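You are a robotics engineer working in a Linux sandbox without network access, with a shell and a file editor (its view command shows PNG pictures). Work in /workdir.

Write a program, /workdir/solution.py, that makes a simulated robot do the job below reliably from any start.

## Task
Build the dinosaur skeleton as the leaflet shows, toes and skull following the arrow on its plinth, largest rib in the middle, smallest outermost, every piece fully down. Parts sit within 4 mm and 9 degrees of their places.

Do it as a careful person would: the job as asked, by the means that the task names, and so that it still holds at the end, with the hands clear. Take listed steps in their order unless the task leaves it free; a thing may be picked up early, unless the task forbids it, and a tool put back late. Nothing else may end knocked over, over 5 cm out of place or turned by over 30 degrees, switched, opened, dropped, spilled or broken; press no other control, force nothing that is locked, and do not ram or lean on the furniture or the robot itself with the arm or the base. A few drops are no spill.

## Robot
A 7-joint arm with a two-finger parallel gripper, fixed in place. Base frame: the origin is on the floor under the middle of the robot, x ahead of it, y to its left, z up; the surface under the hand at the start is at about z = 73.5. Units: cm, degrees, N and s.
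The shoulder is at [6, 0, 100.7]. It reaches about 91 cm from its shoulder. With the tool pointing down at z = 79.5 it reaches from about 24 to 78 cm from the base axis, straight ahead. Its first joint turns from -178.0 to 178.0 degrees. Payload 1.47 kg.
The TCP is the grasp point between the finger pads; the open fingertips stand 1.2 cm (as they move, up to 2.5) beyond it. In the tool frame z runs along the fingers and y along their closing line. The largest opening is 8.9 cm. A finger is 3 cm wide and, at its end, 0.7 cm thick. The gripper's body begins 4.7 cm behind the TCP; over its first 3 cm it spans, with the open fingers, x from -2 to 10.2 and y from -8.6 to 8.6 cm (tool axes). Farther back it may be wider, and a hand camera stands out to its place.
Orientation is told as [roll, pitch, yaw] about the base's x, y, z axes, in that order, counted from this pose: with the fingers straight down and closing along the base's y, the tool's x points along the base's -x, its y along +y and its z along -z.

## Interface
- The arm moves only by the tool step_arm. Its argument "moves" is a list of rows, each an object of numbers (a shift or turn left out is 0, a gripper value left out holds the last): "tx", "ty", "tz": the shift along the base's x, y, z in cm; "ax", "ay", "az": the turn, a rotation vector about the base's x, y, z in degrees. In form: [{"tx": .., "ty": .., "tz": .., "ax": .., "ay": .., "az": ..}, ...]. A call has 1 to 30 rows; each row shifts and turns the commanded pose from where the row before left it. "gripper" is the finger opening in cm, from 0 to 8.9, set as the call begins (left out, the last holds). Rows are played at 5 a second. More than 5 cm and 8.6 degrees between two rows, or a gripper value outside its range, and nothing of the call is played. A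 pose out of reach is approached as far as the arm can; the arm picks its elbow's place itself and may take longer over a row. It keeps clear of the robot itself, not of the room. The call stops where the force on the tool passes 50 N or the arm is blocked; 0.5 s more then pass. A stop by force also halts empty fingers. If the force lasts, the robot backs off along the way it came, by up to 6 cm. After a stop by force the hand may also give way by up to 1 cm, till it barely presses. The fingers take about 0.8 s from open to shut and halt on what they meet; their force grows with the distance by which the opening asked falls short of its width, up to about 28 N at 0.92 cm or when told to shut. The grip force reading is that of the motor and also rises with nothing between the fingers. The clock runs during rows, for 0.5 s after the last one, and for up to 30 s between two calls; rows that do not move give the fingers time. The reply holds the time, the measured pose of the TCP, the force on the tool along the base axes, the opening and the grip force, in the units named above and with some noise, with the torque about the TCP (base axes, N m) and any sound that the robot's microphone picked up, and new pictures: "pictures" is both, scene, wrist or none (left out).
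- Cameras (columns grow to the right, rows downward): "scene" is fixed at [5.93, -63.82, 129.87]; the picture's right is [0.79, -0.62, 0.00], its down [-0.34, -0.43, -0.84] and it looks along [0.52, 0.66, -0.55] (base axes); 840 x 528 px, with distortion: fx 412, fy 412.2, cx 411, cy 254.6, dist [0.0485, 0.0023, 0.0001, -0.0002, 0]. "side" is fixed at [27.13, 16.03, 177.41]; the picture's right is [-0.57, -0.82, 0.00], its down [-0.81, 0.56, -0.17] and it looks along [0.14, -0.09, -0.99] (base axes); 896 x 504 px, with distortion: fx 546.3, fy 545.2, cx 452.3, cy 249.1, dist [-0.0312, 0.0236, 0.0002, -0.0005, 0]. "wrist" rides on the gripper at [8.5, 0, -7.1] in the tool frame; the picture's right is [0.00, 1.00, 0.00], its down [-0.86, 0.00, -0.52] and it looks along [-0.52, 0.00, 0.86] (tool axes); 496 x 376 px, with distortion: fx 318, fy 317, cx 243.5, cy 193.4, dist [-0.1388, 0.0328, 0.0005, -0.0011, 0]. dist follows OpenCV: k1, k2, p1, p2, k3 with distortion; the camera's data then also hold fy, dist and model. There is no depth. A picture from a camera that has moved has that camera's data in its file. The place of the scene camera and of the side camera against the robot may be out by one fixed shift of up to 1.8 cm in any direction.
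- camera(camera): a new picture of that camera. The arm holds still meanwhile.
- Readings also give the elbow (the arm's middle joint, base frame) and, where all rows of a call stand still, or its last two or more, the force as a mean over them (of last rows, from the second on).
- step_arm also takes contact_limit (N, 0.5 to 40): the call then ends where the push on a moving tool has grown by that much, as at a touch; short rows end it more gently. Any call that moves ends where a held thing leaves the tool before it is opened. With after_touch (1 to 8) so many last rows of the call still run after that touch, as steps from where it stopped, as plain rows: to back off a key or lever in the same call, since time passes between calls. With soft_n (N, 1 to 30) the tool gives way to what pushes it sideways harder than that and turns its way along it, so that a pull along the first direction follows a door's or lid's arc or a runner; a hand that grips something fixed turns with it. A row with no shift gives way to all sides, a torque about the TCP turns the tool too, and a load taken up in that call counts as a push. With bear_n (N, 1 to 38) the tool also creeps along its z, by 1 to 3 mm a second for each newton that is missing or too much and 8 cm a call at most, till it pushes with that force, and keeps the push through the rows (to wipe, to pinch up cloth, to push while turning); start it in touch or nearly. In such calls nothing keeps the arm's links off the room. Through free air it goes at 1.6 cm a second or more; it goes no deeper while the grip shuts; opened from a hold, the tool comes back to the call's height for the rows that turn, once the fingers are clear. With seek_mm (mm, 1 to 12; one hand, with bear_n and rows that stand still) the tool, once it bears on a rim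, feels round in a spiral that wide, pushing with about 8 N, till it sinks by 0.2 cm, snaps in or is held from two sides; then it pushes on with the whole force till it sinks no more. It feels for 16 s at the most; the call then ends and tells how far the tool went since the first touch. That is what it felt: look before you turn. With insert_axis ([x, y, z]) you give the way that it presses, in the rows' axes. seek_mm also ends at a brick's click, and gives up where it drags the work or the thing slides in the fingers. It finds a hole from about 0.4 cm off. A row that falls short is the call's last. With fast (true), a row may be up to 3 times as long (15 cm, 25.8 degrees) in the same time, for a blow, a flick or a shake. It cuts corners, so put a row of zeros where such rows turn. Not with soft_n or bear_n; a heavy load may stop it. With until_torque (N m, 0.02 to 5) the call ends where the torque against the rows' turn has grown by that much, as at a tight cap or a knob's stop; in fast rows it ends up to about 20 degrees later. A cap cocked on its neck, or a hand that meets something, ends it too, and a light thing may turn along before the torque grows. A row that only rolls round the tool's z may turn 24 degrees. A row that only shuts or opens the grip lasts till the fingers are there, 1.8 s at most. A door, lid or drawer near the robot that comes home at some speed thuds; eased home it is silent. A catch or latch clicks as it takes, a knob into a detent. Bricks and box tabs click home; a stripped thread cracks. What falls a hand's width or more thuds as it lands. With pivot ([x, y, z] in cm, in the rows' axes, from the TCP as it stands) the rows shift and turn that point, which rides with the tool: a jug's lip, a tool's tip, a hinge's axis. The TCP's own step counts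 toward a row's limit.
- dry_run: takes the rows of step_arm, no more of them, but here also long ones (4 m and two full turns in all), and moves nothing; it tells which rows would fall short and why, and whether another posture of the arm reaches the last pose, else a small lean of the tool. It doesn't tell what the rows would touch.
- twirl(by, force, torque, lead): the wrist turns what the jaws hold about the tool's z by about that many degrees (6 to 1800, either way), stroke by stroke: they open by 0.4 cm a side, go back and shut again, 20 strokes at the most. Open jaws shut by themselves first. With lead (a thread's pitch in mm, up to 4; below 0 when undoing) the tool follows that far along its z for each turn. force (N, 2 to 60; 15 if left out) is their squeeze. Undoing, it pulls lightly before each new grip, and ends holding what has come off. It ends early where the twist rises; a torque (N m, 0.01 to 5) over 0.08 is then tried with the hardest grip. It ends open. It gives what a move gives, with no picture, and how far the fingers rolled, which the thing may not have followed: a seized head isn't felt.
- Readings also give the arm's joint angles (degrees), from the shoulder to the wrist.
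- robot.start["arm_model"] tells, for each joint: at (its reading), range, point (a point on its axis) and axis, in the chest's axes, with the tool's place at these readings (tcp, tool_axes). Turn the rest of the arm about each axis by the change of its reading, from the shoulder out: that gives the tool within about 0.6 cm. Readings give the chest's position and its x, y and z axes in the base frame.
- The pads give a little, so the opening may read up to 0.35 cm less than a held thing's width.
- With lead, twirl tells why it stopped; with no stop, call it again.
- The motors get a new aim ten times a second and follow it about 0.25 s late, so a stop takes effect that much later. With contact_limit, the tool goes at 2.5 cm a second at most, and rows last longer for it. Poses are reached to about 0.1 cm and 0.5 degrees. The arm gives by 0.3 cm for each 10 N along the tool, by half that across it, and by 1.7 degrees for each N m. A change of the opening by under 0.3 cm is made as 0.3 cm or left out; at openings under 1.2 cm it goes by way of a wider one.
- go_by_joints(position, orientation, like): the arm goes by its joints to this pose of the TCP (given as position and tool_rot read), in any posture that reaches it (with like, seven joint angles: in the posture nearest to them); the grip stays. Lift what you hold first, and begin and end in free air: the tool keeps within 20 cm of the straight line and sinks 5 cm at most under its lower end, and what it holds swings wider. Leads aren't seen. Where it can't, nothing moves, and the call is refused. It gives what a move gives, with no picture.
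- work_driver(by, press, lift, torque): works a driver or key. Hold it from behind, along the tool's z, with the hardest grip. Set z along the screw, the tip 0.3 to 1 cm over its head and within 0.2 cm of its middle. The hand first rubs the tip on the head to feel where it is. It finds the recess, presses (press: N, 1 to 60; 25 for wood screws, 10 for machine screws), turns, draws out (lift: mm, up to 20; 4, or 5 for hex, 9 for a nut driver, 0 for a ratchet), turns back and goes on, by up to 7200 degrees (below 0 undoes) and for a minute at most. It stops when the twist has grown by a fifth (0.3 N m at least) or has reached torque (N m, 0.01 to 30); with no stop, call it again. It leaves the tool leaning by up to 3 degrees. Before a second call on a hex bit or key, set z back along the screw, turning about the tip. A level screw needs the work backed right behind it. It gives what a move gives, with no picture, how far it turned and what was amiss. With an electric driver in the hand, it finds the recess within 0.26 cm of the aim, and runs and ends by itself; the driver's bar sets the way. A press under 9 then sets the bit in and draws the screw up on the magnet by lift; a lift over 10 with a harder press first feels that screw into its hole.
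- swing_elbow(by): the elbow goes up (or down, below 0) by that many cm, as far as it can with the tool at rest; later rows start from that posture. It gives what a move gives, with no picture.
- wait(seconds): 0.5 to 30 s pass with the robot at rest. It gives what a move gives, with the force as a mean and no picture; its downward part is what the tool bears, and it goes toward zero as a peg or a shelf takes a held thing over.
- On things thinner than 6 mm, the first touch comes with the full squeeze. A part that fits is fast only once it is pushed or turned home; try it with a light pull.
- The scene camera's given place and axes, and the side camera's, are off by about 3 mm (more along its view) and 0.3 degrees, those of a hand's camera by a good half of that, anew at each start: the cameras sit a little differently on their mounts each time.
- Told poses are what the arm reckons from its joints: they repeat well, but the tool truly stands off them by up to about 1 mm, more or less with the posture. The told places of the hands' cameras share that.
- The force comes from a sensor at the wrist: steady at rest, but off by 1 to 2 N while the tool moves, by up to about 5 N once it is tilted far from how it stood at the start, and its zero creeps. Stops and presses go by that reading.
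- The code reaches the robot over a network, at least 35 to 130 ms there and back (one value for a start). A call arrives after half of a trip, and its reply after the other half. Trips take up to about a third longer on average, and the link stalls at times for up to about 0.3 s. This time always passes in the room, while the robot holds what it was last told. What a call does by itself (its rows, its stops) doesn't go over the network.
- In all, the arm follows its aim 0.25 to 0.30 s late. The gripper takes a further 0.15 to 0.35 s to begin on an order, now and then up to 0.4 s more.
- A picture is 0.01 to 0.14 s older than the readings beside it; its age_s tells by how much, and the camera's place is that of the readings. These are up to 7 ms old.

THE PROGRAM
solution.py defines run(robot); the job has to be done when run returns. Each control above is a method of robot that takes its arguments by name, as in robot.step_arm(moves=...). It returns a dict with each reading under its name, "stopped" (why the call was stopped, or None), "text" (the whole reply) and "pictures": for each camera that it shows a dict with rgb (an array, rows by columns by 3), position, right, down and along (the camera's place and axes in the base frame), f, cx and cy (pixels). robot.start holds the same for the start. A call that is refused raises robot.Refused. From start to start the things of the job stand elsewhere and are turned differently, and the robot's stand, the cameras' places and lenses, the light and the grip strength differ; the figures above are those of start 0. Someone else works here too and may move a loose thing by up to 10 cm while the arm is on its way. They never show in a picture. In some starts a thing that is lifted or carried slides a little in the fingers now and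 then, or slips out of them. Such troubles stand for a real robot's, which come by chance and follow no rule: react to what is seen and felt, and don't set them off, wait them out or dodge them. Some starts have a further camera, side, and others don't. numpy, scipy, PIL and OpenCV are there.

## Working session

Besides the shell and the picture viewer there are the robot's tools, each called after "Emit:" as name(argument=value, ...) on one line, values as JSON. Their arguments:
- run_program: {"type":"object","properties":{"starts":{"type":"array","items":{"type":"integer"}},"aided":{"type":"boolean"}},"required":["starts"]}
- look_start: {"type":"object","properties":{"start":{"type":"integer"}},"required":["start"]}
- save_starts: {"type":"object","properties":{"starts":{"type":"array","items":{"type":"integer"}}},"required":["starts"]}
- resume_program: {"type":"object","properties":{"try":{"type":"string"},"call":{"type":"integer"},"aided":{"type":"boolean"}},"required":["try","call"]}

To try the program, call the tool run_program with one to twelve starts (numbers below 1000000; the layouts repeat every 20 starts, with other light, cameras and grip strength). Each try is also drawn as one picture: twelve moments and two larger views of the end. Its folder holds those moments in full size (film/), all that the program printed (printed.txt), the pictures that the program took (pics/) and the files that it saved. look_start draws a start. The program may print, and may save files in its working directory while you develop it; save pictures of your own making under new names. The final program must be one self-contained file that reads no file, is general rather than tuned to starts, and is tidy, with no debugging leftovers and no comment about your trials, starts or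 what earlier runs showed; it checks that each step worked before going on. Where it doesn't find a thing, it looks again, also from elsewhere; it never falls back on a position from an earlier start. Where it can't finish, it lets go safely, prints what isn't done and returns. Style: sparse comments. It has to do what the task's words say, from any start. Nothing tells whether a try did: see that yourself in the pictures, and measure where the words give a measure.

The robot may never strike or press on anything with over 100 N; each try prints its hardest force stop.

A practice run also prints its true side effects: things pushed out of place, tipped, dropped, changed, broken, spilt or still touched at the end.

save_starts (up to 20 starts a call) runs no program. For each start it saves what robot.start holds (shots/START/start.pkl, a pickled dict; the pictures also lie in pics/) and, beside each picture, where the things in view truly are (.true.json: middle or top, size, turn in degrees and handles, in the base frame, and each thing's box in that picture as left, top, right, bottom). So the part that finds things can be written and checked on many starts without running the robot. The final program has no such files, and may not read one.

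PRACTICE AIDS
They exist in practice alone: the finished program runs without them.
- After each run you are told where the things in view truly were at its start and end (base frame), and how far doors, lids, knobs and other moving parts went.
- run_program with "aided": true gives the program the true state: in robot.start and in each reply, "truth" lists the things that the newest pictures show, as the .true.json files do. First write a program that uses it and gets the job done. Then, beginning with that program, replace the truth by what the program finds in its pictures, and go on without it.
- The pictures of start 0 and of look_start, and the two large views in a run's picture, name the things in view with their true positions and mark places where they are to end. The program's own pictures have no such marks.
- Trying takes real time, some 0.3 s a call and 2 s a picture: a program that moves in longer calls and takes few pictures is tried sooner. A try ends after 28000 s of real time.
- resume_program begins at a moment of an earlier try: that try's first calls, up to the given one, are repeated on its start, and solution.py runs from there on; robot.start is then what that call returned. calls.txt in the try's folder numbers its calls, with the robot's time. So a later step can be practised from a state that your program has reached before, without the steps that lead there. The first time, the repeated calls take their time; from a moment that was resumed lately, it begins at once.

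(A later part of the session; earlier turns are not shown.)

```bash
cd /workdir && ls && wc -l src/*.py && cat src/a_geom.py src/b_kit.py
```

```text
dev
pics
runs
shots
solution.py
src
start0
   80 src/a_geom.py
  225 src/b_kit.py
  200 src/c_vision.py
  124 src/d_arm.py
  155 src/e_cell.py
  128 src/g_job.py
  912 total
"""Builds the slot-together dinosaur skeleton on its plinth.

Lengths are in cm, angles in degrees, poses are 4 x 4 matrices. Every thing is modelled as
flat prisms, which are fitted to the wrist camera's pictures and used to plan clear paths.
"""
import cv2
import numpy as np
from numpy.linalg import inv, norm
from scipy.spatial.transform import Rotation


class Trouble(Exception):
    """A step could not be done."""


class Dropped(Trouble):
    """The held piece left the fingers."""


# ---------------------------------------------------------------- geometry

def pose(x=0.0, y=0.0, z=0.0, yaw=0.0, pitch=0.0, roll=0.0):
    T = np.eye(4)
    T[:3, 3] = x, y, z
    if yaw or pitch or roll:
        T[:3, :3] = Rotation.from_euler('xyz', [roll, pitch, yaw], degrees=True).as_matrix()
    return T


def raised(T, height):
    return pose(z=height) @ T


def apply(T, points):
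    return np.asarray(points, float) @ np.swapaxes(T[..., :3, :3], -1, -2) + T[..., None, :3, 3]


def yaw_of(T):
    """The turn about the vertical that is left when the lean is taken out."""
    return np.degrees(np.arctan2(T[..., 1, 0] - T[..., 0, 1], T[..., 0, 0] + T[..., 1, 1]))


def lean_of(T):
    return np.degrees(np.arccos(np.clip(T[..., 2, 2], -1, 1)))


def wrap(angle):
    return (angle + 180) % 360 - 180


def nudged(T, step):
    """T shifted by step[:3] and turned about its own origin by step[3:], in the base's axes."""
    step = np.asarray(step, float)
    out = np.broadcast_to(T, step.shape[:-1] + (4, 4)).copy()
    out[..., :3, :3] = Rotation.from_rotvec(step[..., 3:], degrees=True).as_matrix() @ T[..., :3, :3]
    out[..., :3, 3] += step[..., :3]
    return out


def step_between(A, B):
    turn = Rotation.from_matrix(B[:3, :3] @ A[:3, :3].T).as_rotvec(degrees=True)
    return np.r_[B[:3, 3] - A[:3, 3], turn]


def apart(A, B):
    step = step_between(A, B)
    return norm(step[:3]), norm(step[3:])


def line(A, B, stride, turn):
    """Poses from just after A up to B, at most stride and turn apart."""
    step = step_between(A, B)
    n = max(1, int(np.ceil(max(norm(step[:3]) / stride, norm(step[3:]) / turn))))
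    return list(nudged(A, np.outer(np.arange(1, n + 1) / n, step)))


def unit(v):
    return v / np.maximum(norm(v, axis=-1, keepdims=True), 1e-9)


# ---------------------------------------------------------------- the kit

TABLE, MAT, GREEN, PAPER, WOOD, OTHER, HIDDEN = range(7)


def spread(length):
    count = round(length / 0.35)
    return (np.arange(count) + 0.5) / max(count, 1)


class Prism:
    """An outline in the x-z plane, with a thickness along y."""
    CELL, RIM = 0.05, 2.0

    def __init__(self, outline, thickness=0.5, colour=WOOD):
        outline = np.array(outline, float)
        if cv2.contourArea(outline.astype(np.float32), True) < 0:
            outline = outline[::-1]
        self.outline, self.half, self.colour = outline, thickness / 2, colour
        self.low, self.high = outline.min(0) - self.RIM, outline.max(0) + self.RIM
        inside = np.zeros(np.ceil((self.high - self.low) / self.CELL).astype(int)[::-1] + 1, np.uint8)
        cv2.fillPoly(inside, [np.round((outline - self.low) / self.CELL).astype(np.int32)], 1)
        self.field = self.CELL * (cv2.distanceTransform(1 - inside, cv2.DIST_L2, 5) + inside
                                  - cv2.distanceTransform(inside, cv2.DIST_L2, 5))
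        self.middle = np.insert(np.argwhere(inside).mean(0)[::-1] * self.CELL + self.low, 1, 0)

        across = np.array([0.0, 1, 0])
        corners = np.insert(outline, 1, 0, axis=1)
        sides = np.roll(corners, -1, 0) - corners
        outward = unit(np.cross(across, sides))
        rim, edges = [], []
        for corner, side, out, before in zip(corners, sides, outward, np.roll(outward, 1, 0)):
            for t in spread(norm(side)):
                rim.append((corner + t * side, out))
                edges += [(rim[-1][0] + s * self.half * across, unit(side), out, s * across) for s in (-1, 1)]
            if before @ side < 0:
                edges += [(corner + (t - 0.5) * thickness * across, across, out, before)
                          for t in spread(thickness + 0.4)]
        self.rings = np.array([corners + s * self.half * across for s in (-1, 1)])
        self.rim, self.rim_normals = np.swapaxes(rim, 0, 1)
        self.edges = np.swapaxes(edges, 0, 1)

    def distance(self, points):
        flat = points[..., ::2]
        near = np.clip(flat, self.low, self.high)
        cell = ((near - self.low) / self.CELL + 0.5).astype(int)
        a = self.field[cell[..., 1], cell[..., 0]] + norm(flat - near, axis=-1)
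        b = abs(points[..., 1]) - self.half
        return np.hypot(np.maximum(a, 0), np.maximum(b, 0)) + np.minimum(np.maximum(a, b), 0)


def mirrored(half):
    return half + [(-x, z) for x, z in half[::-1]]


def notch(x, mouth, floor):
    """A slot, as met when going anticlockwise round an outline."""
    w = 0.28 if mouth > floor else -0.28
    return [(x + w, mouth), (x + w, floor), (x - w, floor), (x - w, mouth)]


def block(length, width, bottom, top, colour=WOOD):
    return Prism(mirrored([(length / 2, bottom), (length / 2, top)]), width, colour)


def leg(front, back):
    return Prism([(0.79, 0), (0.79, 1.2)] + front + notch(0, 9, 8) + back + [(-0.79, 1.2), (-0.79, 0)])


def rib(w, length):
    half = [(0.28, 0), (0.28, -1), (0.72, -1), (w / 2, -0.4), (w - 1, -1), (w - 0.7, -2.15), (w - 0.7, -length),
            (w - 0.2, -length), (w, -2.15), (w - 0.3, -0.6), (0.62 * w, 0.8), (0.7, 1.4), (0.7, 3.2)]
    return Prism(np.add(mirrored(half), (0, length)))


SHAPES = {
    'thin leg': leg([(1.7, 1.2), (1.4, 1.8), (0.6, 2.2), (0.4, 4.4), (0.2, 5.4), (1.2, 7.2), (1.1, 9)],
                    [(-1.1, 9), (-1.3, 7.4), (-1.0, 5.6), (-1.2, 5.0), (-0.7, 4.2), (-1.1, 1.2)]),
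    'thick leg': leg([(2.1, 1.2), (1.7, 1.9), (0.4, 2.4), (0.2, 4.0), (1.5, 5.8), (1.9, 7.6), (1.3, 9)],
                     [(-1.3, 9), (-2.0, 7.8), (-1.2, 6.2), (-0.4, 5.4), (-1.2, 4.0), (-1.2, 1.2)]),
    'cross bar': Prism(mirrored([(1.4, 0.5), (2.2, 0)] + notch(3.4, 0, 1)
                                + [(4.6, 0), (4.7, 1.4), (4.2, 2.2), (1.6, 2.6), (0.28, 2.6), (0.28, 1.6)])),
    'backbone': Prism([(-5.2, -2.2), (5.2, -2.2), (6, -3.4)] + notch(7, -3.4, -2.4)
                      + [(8, -3.4), (10.8, -1.4), (13, 1.8), (14.5, 6), (14.1, 6), (14.1, 7.4), (12.9, 7.4),
                         (12.9, 6), (12.5, 6), (11.8, 3.4), (10.4, 1.2), (8.2, 0)]
                      + [point for x in (4.6, 2.3, 0, -2.3, -4.6) for point in notch(x, 0, -1)]
                      + [(-6, 0), (-9.2, -1.1)] + notch(-10, -1.1, -2) + [(-10.8, -1.1), (-12, -2.3)]
                      + notch(-12.8, -2.3, -3.2) + [(-13.6, -2.3), (-17.5, -4.8), (-17.2, -5.2), (-13.6, -4.3),
                                                    (-11.8, -4.2), (-9.2, -3.2), (-8, -3.4)]
                      + notch(-7, -3.4, -2.4) + [(-6, -3.4)]),
    'large rib': rib(4.1, 5.6),
    'medium rib': rib(3.4, 4.5),
    'small rib': rib(2.7, 3.4),
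    'tail bone': Prism(mirrored([(0.28, 0.9), (0.28, 0), (1.3, 0), (1.3, 0.7), (1.7, 1.6), (0.7, 2.1), (0.6, 3.6)])),
    'skull': Prism([(-1.3, 0), (3.25, 0), (3.7, 0.4), (3.5, 1.2), (1.9, 1.55), (0.7, 2.6), (-0.7, 2.5), (-1.5, 1.2)], 1.5),
}


class Thing:
    """A rigid thing made of prisms; it goes along with whatever it rests on."""

    def __init__(self, name, solids):
        self.name, self.solids = name, solids
        self.base, self.local = None, None

    @property
    def pose(self):
        return self.local if self.base is None else self.base.pose @ self.local

    @property
    def known(self):
        return self.local is not None and (self.base is None or self.base.known)

    def put(self, T, base=None):
        self.base, self.local = base, T if base is None else inv(base.pose) @ T

    def placed_solids(self):
        T = self.pose
        return [(prism, T @ local) for prism, local in self.solids]


class Seat:
    """Where a piece sits when fully down, and how deep the joint is."""

    def __init__(self, base, local, depth):
        self.base, self.local, self.depth = base, local, depth

    @property
    def pose(self):
        return self.base.pose @ self.local


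class Piece(Thing):
    def __init__(self, name, socket, seat, hold):
        super().__init__(name, [(SHAPES[name], pose())])
        self.shape, self.socket, self.seat = SHAPES[name], socket, seat
        self.base, self.local = socket.base, socket.local
        self.hold, self.supports = pose(hold[0], 0, hold[1]), []
        self.turns = [pose(), pose(yaw=180)] if name.split()[-1] in ('bar', 'rib', 'bone') else [pose()]

    @property
    def middle(self):
        return apply(self.pose, self.shape.middle)[0]

    @property
    def aim(self):
        return min((self.seat.pose @ turn for turn in self.turns), key=lambda T: apart(T, self.pose)[1])

    def misfit(self):
        """The shift of its middle and its turn away from its place on the model."""
        return self.middle - apply(self.aim, self.shape.middle)[0], apart(self.aim, self.pose)[1]

    def balls(self, T):
        return np.c_[apply(T, self.shape.rim - 0.25 * self.shape.rim_normals), np.full(len(self.shape.rim), 0.25)]


def make_kit():
    """The plinth, the two racks, the leaflet, and the pieces in the leaflet's order."""
    plinth = Thing('plinth', [(block(21, 13, 0.22, 2, GREEN), pose()), (block(10, 1.8, 1.98, 2, PAPER), pose(y=5.3))])
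    legs = Thing('leg rack', [(block(30, 16, 0.3, 0.7, MAT), pose())])
    ribs = Thing('rib rack', [(block(30, 19, 0.3, 0.7, MAT), pose())])
    leaflet = Thing('leaflet', [(Prism([(-4.5, 0), (12, 0), (11, 27)], 44, OTHER), pose())])
    post = Prism(mirrored([(1.5, -5.8), (1.5, -1.4), (0.28, -1.4), (0.28, -2.4)]))
    pieces = []
    # name, rack, place there, socket length and depth, place on the plinth, joint depth, fingertips on the piece
    for name, rack, start, (length, depth), end, joint, hold in [
        ('thin leg', legs, (-10.5, -4, 0.8, 90), (2.25, 1.2), (7, 3.4, 0.8), 1.2, (0, 4.6)),
        ('thin leg', legs, (-3.5, -4, 0.8, 90), (2.25, 1.2), (7, -3.4, 0.8), 1.2, (0, 4.6)),
        ('thick leg', legs, (3.5, -4, 0.8, 90), (2.25, 1.2), (-7, 3.4, 0.8), 1.2, (0, 4.6)),
        ('thick leg', legs, (10.5, -4, 0.8, 90), (2.25, 1.2), (-7, -3.4, 0.8), 1.2, (0, 4.6)),
        ('cross bar', ribs, (9.8, 7, 0.8), (9.85, 0.8), (7, 0, 7.8, 90), 2, (0, 0.9)),
        ('cross bar', ribs, (9.8, 0, 0.8), (9.85, 0.8), (-7, 0, 7.8, 90), 2, (0, 0.9)),
        ('backbone', legs, (1.3, 4.5, 6.6), (0, 2), (0, 0, 11.8), 2, (0.8, -3.6)),
        ('large rib', ribs, (0, 0, 0.8), (8.7, 0.6), (0, 0, 5.2, 90), 2, (0, 6.2)),
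        ('medium rib', ribs, (0, 7, 0.8), (7.3, 0.6), (2.3, 0, 6.3, 90), 2, (0, 5.1)),
        ('medium rib', ribs, (-10, -7, 0.8), (7.3, 0.6), (-2.3, 0, 6.3, 90), 2, (0, 5.1)),
        ('small rib', ribs, (-10, 7, 0.8), (5.8, 1.2), (4.6, 0, 7.4, 90), 2, (0, 4.0)),
        ('small rib', ribs, (-10, 0, 0.8), (5.8, 1.2), (-4.6, 0, 7.4, 90), 2, (0, 4.0)),
        ('tail bone', ribs, (-2.5, -7, 0.8), (3.3, 0.8), (-12.8, 0, 7.7, 90), 1.8, (0, 1.4)),
        ('tail bone', ribs, (4, -7, 0.8), (3.3, 0.8), (-10, 0, 8.9, 90), 1.8, (0, 1.4)),
        ('skull', ribs, (11, -7.5, 2.23, 90, 4), (0, 1.4), (13.5, 0, 17.8), 1.4, (0.6, -0.5)),
    ]:
        if name == 'backbone':
            rack.solids += [(post, pose(*start) @ pose(x, yaw=90)) for x in (-7, 7)]
        elif name == 'skull':
            rack.solids.append((block(1.2, 0.5, -1.43, depth), pose(*start[:4])))
        else:
            rack.solids.append((block(length, 1.16, 0, depth), pose(*start)))
        pieces.append(Piece(name, Seat(rack, pose(*start), depth), Seat(plinth, pose(*end), joint), hold))
    for piece, supports in zip(pieces[4:], [pieces[0:2], pieces[2:4], pieces[4:6]] + 8 * [pieces[6:7]]):
        piece.supports = supports
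    return plinth, [legs, ribs], leaflet, pieces


def finger_rise(opening):
    return np.interp(opening, [2, 4, 6, 7.5, 8.9], [0, 0.1, 0.4, 0.75, 1.25])


def finger_boxes(opening):
    """Lowest and highest corners, in the hand frame, of boxes round the fingers and their links."""
    y, z = opening / 2, finger_rise(opening)
    outer = min(y + 5, 8.6)
    one = np.array([[(-1.6, y, z), (1.6, y + 0.7, z + 1.5)],
                    [(-1.6, y, z + 1.0), (1.6, y + 1.3, z + 4.2)],
                    [(-1.6, y, z + 3.6), (1.6, y + 1.9, z + 5.6)],
                    [(-1.5, y + 0.8, z + 4.7), (1.5, y + 3.2, z + 7.2)],
                    [(-1.5, outer - 3, z + 6), (1.5, outer, z + 9.5)]])
    return np.concatenate([one, np.sort(one * [1, -1, 1], axis=1)])


PALM_BOXES = np.array([[(-2.9, -5.3, 7), (2.9, 5.3, 13)], [(-4, -5.3, 9), (4, 5.3, 26)],
                       [(2.4, -1.8, 10.2), (6, 1.8, 14.8)], [(-10.8, -2.3, 8.6), (-6.6, 2.3, 13)],
                       [(-9, -2, 11.5), (-3, 2, 17)], [(-11, -11, 19), (11, 11, 41)]])


def hand_balls(opening):
    """Centres and radii of balls that fill the fingers, the palm, the camera and the wrist."""
    balls = []
    for low, high in np.concatenate([finger_boxes(opening), PALM_BOXES]):
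        r = (high - low).min() / 2
        axes = [np.linspace(a + r, b - r, 1 + int(np.ceil((b - a - 2.01 * r) / (1.2 * r)))) for a, b in zip(low, high)]
        balls.append(np.stack(np.meshgrid(*axes, [r]), -1).reshape(-1, 4))
    return np.concatenate(balls)
```

```bash
cd /workdir && cat src/c_vision.py src/d_arm.py
```

```text
# ---------------------------------------------------------------- pictures

def sample(image, pixels, outside=0, blend=cv2.INTER_LINEAR):
    grid = np.float32(pixels).reshape(len(pixels), -1, 2)
    return cv2.remap(image, grid, None, blend, borderValue=outside).reshape(pixels.shape[:-1])


def fill(image, polygon, value):
    cv2.fillPoly(image, [np.round(np.clip(polygon, -2e4, 2e4) * 8).astype(np.int32)], value, shift=3)


def clipped(polygon, depth):
    """The part of a polygon where depth is positive."""
    kept = []
    for p, q, a, b in zip(np.roll(polygon, 1, 0), polygon, np.roll(depth, 1), depth):
        if (a > 0) != (b > 0):
            kept.append(p + (q - p) * a / (a - b))
        if b > 0:
            kept.append(q)
    return np.array(kept)


class View:
    """An undistorted wrist picture; mount is the shared correction of the camera's place."""
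    PAD = 20

    def __init__(self, picture, hand, opening, mount):
        axes = Rotation.from_matrix(np.transpose([picture[k] for k in ('right', 'down', 'along')]))
        self.told = pose(*picture['position'])
        self.told[:3, :3] = axes.as_matrix()
        self.hand, self.opening, self.mount = hand, opening, mount
        self.focal = np.array([picture['f'], picture.get('fy', picture['f'])])
        self.centre = np.array([picture['cx'], picture['cy']]) + self.PAD
        lens, ideal = (np.array([[self.focal[0], 0, c[0]], [0, self.focal[1], c[1]], [0, 0, 1]])
                       for c in (self.centre - self.PAD, self.centre))
        raw = np.float32(picture['rgb'])
        height, width = raw.shape[:2]
        u, v = cv2.initUndistortRectifyMap(lens, np.array(picture.get('dist', [0] * 5), float), None, ideal,
                                           (width + 2 * self.PAD, height + 2 * self.PAD), cv2.CV_32FC1)
        self.rgb = cv2.remap(cv2.GaussianBlur(raw, (0, 0), 0.6), u, v, cv2.INTER_LINEAR, borderMode=cv2.BORDER_REPLICATE)
        red, green, blue = cv2.split(np.log(self.rgb + 4))
        self.warmth, self.greenness, self.light = red - blue, green - red, (red + green + blue) / 3
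        self.blocked = np.uint8((u < 1) | (v < 1) | (u > width - 2) | (v > height - 2))
        for box in finger_boxes(opening) + [[-0.2], [0.2]]:
            corners = self.project(apply(hand, np.stack(np.meshgrid(*box.T), -1).reshape(-1, 3)))
            fill(self.blocked, cv2.convexHull(np.float32(corners)), 1)

    @property
    def camera(self):
        return self.told @ self.mount

    def project(self, points, camera=None):
        camera = self.camera if camera is None else camera
        local = (points - camera[:3, 3]) @ camera[:3, :3]
        return local[..., :2] / np.maximum(local[..., 2:], 0.3) * self.focal + self.centre

    def rays(self, pixels):
        return unit(np.c_[(pixels - self.centre) / self.focal, np.ones(len(pixels))] @ self.camera[:3, :3].T)

    def colours(self, table):
        """The colour that each pixel has, judged against the table's."""
        w, g, light = (cv2.GaussianBlur(channel, (0, 0), 0.8) - level
                       for channel, level in zip((self.warmth, self.greenness, self.light), table))
        return np.uint8(np.select(
            [self.blocked > 0, (light < -2) | (abs(w) > 0.8), (g > 0.17) & (w > -0.27), (w > 0.13) & (g < 0.05),
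             (abs(w + 0.47) < 0.15) & (g > 0.1), (w > -0.085) & (g < 0.05), (w > -0.32) & (light > -0.2)],
            [HIDDEN, OTHER, GREEN, WOOD, MAT, TABLE, PAPER], OTHER))

    def draw(self, solids):
        """The colour that each pixel should have."""
        image, camera = np.zeros(self.blocked.shape, np.uint8), self.camera
        for prism, T in sorted((s for s in solids if s[0].colour != OTHER), key=lambda s: s[0].colour):
            rings = apply(T, prism.rings)
            walls = np.concatenate([rings, np.roll(rings, 1, 1)[::-1]]).swapaxes(0, 1)
            for polygon in [*rings, *walls]:
                depth = (polygon - camera[:3, 3]) @ camera[:3, 2] - 1
                if depth.max() > 0:
                    fill(image, self.project(polygon if depth.min() > 0 else clipped(polygon, depth), camera), prism.colour)
        image[self.blocked > 0] = HIDDEN
        return image

    def match(self, prism, T, drawing, reach):
        """Points of the prism's visible outline, their normals in the picture, and the edges found there."""
        points, along, first, second = prism.edges
        sight = apply(inv(T), self.camera[:3, 3]) - points
        keep = ((sight * first).sum(1) > 0) != ((sight * second).sum(1) > 0)
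        points, along, outward = points[keep], along[keep], (first + second)[keep]
        pixels = self.project(apply(T, points))
        normals = unit(self.project(apply(T, points + 0.01 * along)) - pixels)[:, ::-1] * [1, -1]
        normals *= np.sign(((self.project(apply(T, points + 0.01 * outward)) - pixels) * normals).sum(1))[:, None]
        around = sample(drawing, pixels[:, None] + normals[:, None] * [[-2], [2], [4]], HIDDEN, cv2.INTER_NEAREST)
        keep = (around[:, 0] == prism.colour) & (around[:, 1:].max(1) < prism.colour)
        if not keep.any():
            return np.zeros((0, 8))
        points, pixels, normals = points[keep], pixels[keep], normals[keep]
        shift, weight = self.edges(pixels, normals, prism.colour, reach)
        return np.c_[apply(T, points), normals, pixels + normals * shift[:, None], weight]

    def edges(self, pixels, normals, colour, reach):
        """How far along each normal that colour ends, and how plainly."""
        steps = np.arange(-reach - 3.5, reach + 3.6, 0.5)
        track = pixels[:, None] + normals[:, None] * steps[:, None]
        hue = sample({GREEN: self.greenness, PAPER: self.light}.get(colour, self.warmth), track)
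        hue *= -1 if colour == MAT else 1
        fall = (hue[:, :-6] + hue[:, 1:-5] - hue[:, 5:-1] - hue[:, 6:]) / 2
        covered = sample(self.blocked, track, 1, cv2.INTER_NEAREST)
        fall[(fall < 0) | (covered[:, :-6] + covered[:, 6:] > 0)] = 0
        steps = steps[3:-3]
        peaks = (fall >= np.maximum(np.roll(fall, 1, 1), np.roll(fall, -1, 1))) & (abs(steps) <= reach)
        merit = np.minimum(fall, 0.3 + 0.2 * fall) * peaks / (1 + (steps / reach) ** 2)
        # Blur carries a bright side's hue into a dark one; weighting by brightness undoes that.
        light = sample(self.light, track)
        mass = (fall * np.exp(light[:, 1:-5] + light[:, 5:-1] - 8)) ** 3 + 1e-12
        mass *= np.clip(3 - abs(steps - steps[merit.argmax(1), None]), 0, 1)
        return mass @ steps / mass.sum(1), np.clip((merit.max(1) - 0.06) / 0.12, 0, 1)


def table_colour(views):
    """Warmth, greenness and light of the table: the hue that has the mats' and the plinth's hues beside it."""
    pixels = np.concatenate([np.dstack([v.warmth, v.greenness, v.light])[v.blocked == 0][::5] for v in views])
    bins = np.arange(-1.2, 1.2, 0.02)
    counts = np.histogram2d(pixels[:, 0], pixels[:, 1], (bins, bins))[0]
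    wide = cv2.GaussianBlur(counts, (0, 0), 2)
    support = counts * (np.roll(wide, (22, -9), (0, 1)) + 1) * (np.roll(wide, (4, -16), (0, 1)) + 1)
    hue = bins[list(np.unravel_index(support.argmax(), support.shape))] + 0.01
    return np.median(pixels[(abs(pixels[:, :2] - hue) < (0.08, 0.04)).all(1)], axis=0)


class Plan:
    """The table as seen from straight above, in 1 cm cells round the robot."""
    HALF = 110

    def __init__(self, views, table, height):
        span = np.arange(-self.HALF, self.HALF + 1.0)
        self.points = np.stack(np.meshgrid(span, span, [height]), -1)[:, :, 0]
        self.colours = np.full(self.points.shape[:2], HIDDEN, np.uint8)
        nearest = np.full(self.colours.shape, np.inf)
        for view in views:
            seen = sample(view.colours(table), view.project(self.points), HIDDEN, cv2.INTER_NEAREST)
            away = norm(self.points - view.camera[:3, 3], axis=2)
            better = (seen != HIDDEN) & (away < nearest)
            self.colours[better], nearest[better] = seen[better], away[better]

    def places(self, colour, length, width, count=3):
        """Likely poses of a rectangle of that colour on the table, each both ways round."""
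        own = np.float32(self.colours == colour) + np.float32(0.6) * (self.colours == WOOD) - (self.colours == TABLE)
        x, y = np.meshgrid(*[np.arange(-30, 31)] * 2)
        yaws, scores = np.arange(0, 180, 3), []
        for yaw in np.radians(yaws):
            out = np.maximum(abs(x * np.cos(yaw) + y * np.sin(yaw)) - length / 2,
                             abs(y * np.cos(yaw) - x * np.sin(yaw)) - width / 2)
            scores.append(cv2.filter2D(own, -1, np.clip(-2 * out, -1, 1) * (out < 2) / (length * width)))
        scores, found = np.array(scores), []
        while len(found) < 2 * count and scores.max() > 0.45:
            k, row, column = np.unravel_index(scores.argmax(), scores.shape)
            found += [pose(*self.points[row, column], yaws[k] + flip) for flip in (0, 180)]
            scores[:, norm(self.points - self.points[row, column], axis=2) < 15] = 0
        return found


def fit(views, thing, things, slack, reaches=(12, 6, 3, 3), mount_slack=(0, 0)):
    """Moves thing, with what rests on it, onto the edges seen. slack is how far it may shift along and
    turn about its own axes. Returns the share of the outline that was found, for its worst colour."""
    start, mount = thing.pose, views[0].mount.copy()
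    scale = np.r_[slack, np.repeat(mount_slack, 3)]
    basis = np.diag(scale)[scale > 0]
    x = np.zeros(len(basis))

    def poses(x):
        return np.array([start, mount]) @ nudged(np.eye(4), (x @ basis).reshape(2, 6))

    def misses(x, matches):
        T, M = poses(x)
        return np.concatenate([((view.project(apply(T, m[:, :3]), view.told @ M) - m[:, 5:7]) * m[:, 3:5]).sum(1)
                               for view, m in zip(views, matches)])

    for reach in reaches:
        scene = [solid for other in things if other.known for solid in other.placed_solids()]
        moving = [solid for other in things if thing in (other, other.base) for solid in other.placed_solids()]
        matches, colours = [], []
        for view in views:
            drawing = view.draw(scene)
            found = [view.match(prism, T, drawing, reach) for prism, T in moving]
            colours += [prism.colour for (prism, _), m in zip(moving, found) for _ in m]
            matches.append(np.concatenate(found))
            matches[-1][:, :3] = apply(inv(thing.pose), matches[-1][:, :3])
        strength = np.concatenate(matches)[:, 7]
        if len(strength) < 6:
            return 0.0
        for _ in range(5):
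            miss = misses(x, matches)
            J = np.array([misses(x + 1e-3 * e, matches) - miss for e in np.eye(len(x))]) / 1e-3
            weight = strength / (1 + (4 * miss / reach) ** 2) ** 2
            x -= np.linalg.solve(J * weight @ J.T + np.eye(len(x)), J * weight @ miss + x)
        T, views[0].mount[:] = poses(x)
        thing.put(T, thing.base)
    good, colours = (strength > 0.2) & (abs(misses(x, matches)) < 1.5), np.array(colours)
    return min([good.mean()] + [good[colours == c].mean() for c in set(colours) if (colours == c).sum() > 25])


# ---------------------------------------------------------------- the arm

TIP = 2.5


class Arm:
    """Moves the hand frame: origin between the shut fingertips, z up the fingers, y across them."""

    def __init__(self, robot):
        self.robot, self.state = robot, robot.start
        model = robot.start['arm_model']
        chest = np.eye(4)
        chest[:3, :3] = np.transpose(robot.start['chest axes'])
        chest[:3, 3] = robot.start['chest position']
        self.pivots = apply(chest, model['point'])
        self.axes = unit(np.array(model['axis']) @ chest[:3, :3].T)
        self.zero, self.limits = np.array(model['at']), np.array(model['range'])
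        self.home = self.hand
        self.shoulder = self.pivots[1]

    @property
    def hand(self):
        roll, pitch, yaw = self.state['tool_rot']
        return pose(*self.state['position'], yaw, pitch, roll) @ pose(z=-TIP)

    pose, known = hand, True

    @property
    def opening(self):
        return self.state['grip_width']

    @property
    def joints(self):
        return np.array(self.state['joint angles'])

    def bearing(self, point):
        return np.degrees(np.arctan2(point[..., 1] - self.shoulder[1], point[..., 0] - self.shoulder[0]))

    def forward(self, joints):
        T = np.tile(np.eye(4), (len(joints), 1, 1))
        pivots, axes = [], []
        for pivot, axis, angle in zip(self.pivots, self.axes, (joints - self.zero).T):
            pivots.append(T[:, :3, :3] @ pivot + T[:, :3, 3])
            axes.append(T[:, :3, :3] @ axis)
            link = np.tile(np.eye(4), (len(joints), 1, 1))
            link[:, :3, :3] = Rotation.from_rotvec(np.outer(angle, axis), degrees=True).as_matrix()
            link[:, :3, 3] = pivot - link[:, :3, :3] @ pivot
            T = T @ link
        return T @ self.home, np.stack(pivots, 1), np.stack(axes, 1)

    def postures(self, hands):
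        """Elbow-up joint angles for these hand poses, and how strained each is (inf: out of reach)."""
        hands = np.reshape(hands, (-1, 4, 4))
        q = np.tile([0.0, 10, 0, 100, 0, 70, 0], (len(hands), 1))
        q[:, 0] = self.bearing(hands[:, :3, 3] + 25 * hands[:, :3, 2])
        q[:, 6] = 180 + q[:, 0] - yaw_of(hands)
        for _ in range(14):
            T, pivots, axes = self.forward(q)
            turn = Rotation.from_matrix(hands[:, :3, :3] @ np.swapaxes(T[:, :3, :3], 1, 2)).as_rotvec()
            miss = np.c_[hands[:, :3, 3] - T[:, :3, 3], 30 * turn]
            J = np.concatenate([np.cross(axes, T[:, None, :3, 3] - pivots), 30 * axes], 2)
            J[:, 2] = 0
            step = np.degrees(np.linalg.solve(J @ np.swapaxes(J, 1, 2) + 3 * np.eye(7), J @ miss[..., None]))[..., 0]
            q += step / np.maximum(1, abs(step).max(1, keepdims=True) / 25)
        q[:, 6] = wrap(q[:, 6])
        room = np.minimum(q - self.limits[:, 0], self.limits[:, 1] - q)
        strain = (np.maximum(0, 1 - room / [30, 30, 30, 25, 90, 35, 90]) ** 2).sum(1)
        return q, np.where((norm(miss, axis=1) < 0.5) & (room.min(1) > 4), strain, np.inf)

    def strain(self, hands):
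        return self.postures(hands)[1]

    def between(self, start, goal):
        """Poses along a straight line, turning the way round that the last joint allows."""
        first, last = self.postures([start, goal])[0]
        rough = last[0] - first[0] - last[6] + first[6]
        yaws = yaw_of(start) + np.array([0, rough + wrap(yaw_of(goal) - yaw_of(start) - rough)])
        ends = np.array([step_between(pose(yaw=yaw), T) for yaw, T in zip(yaws, (start, goal))])
        change = ends[1] - ends[0]
        count = 2 + int(max(norm(change[:3]) / 2.5, np.hypot(norm(change[3:]), yaws[1] - yaws[0]) / 7.5))
        return np.array([nudged(pose(yaw=yaw), step)
                         for yaw, step in zip(np.linspace(*yaws, count), np.linspace(*ends, count))])

    def note(self, reply):
        self.state = reply
        if 'left the tool' in (reply['stopped'] or ''):
            raise Dropped('the piece slipped out')
        return reply['stopped']

    def follow(self, hands, stride=4.5, turn=8.0, **options):
        """Goes straight from pose to pose; returns why it stopped early, if it did."""
        rows, at = [], self.hand
        for goal in hands:
            for T in line(at, goal, stride, turn):
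                rows.append(dict(zip(('tx', 'ty', 'tz', 'ax', 'ay', 'az'), step_between(at, T).tolist())))
                at = T
        for first in range(0, len(rows), 30):
            if stopped := self.note(self.robot.step_arm(moves=rows[first:first + 30], **options)):
                return stopped
        return None

    def rest(self, rows, **options):
        self.note(self.robot.step_arm(moves=[{'tx': 0.0}] * rows, **options))

    def grip(self, opening):
        if abs(opening - self.opening) > 0.25:
            self.rest(5, gripper=float(opening))

    def settle(self, goal, point, tolerance=0.06):
        """Brings a point that rides with the hand to where it is with the hand at goal."""
        for _ in range(4):
            miss = (apply(goal, point) - apply(self.hand, point))[0]
            askew = apart(self.hand, goal)[1] > 0.6
            if norm(miss * [1, 1, 0.5]) < tolerance and not askew:
                return
            self.follow([goal if askew else pose(*miss) @ self.hand])

    def swing(self, hand):
        tcp = hand @ pose(z=TIP)
        self.note(self.robot.go_by_joints(
            position=tcp[:3, 3].tolist(), like=self.postures(hand)[0][0].tolist(),
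            orientation=Rotation.from_matrix(tcp[:3, :3]).as_euler('xyz', degrees=True).tolist()))
```

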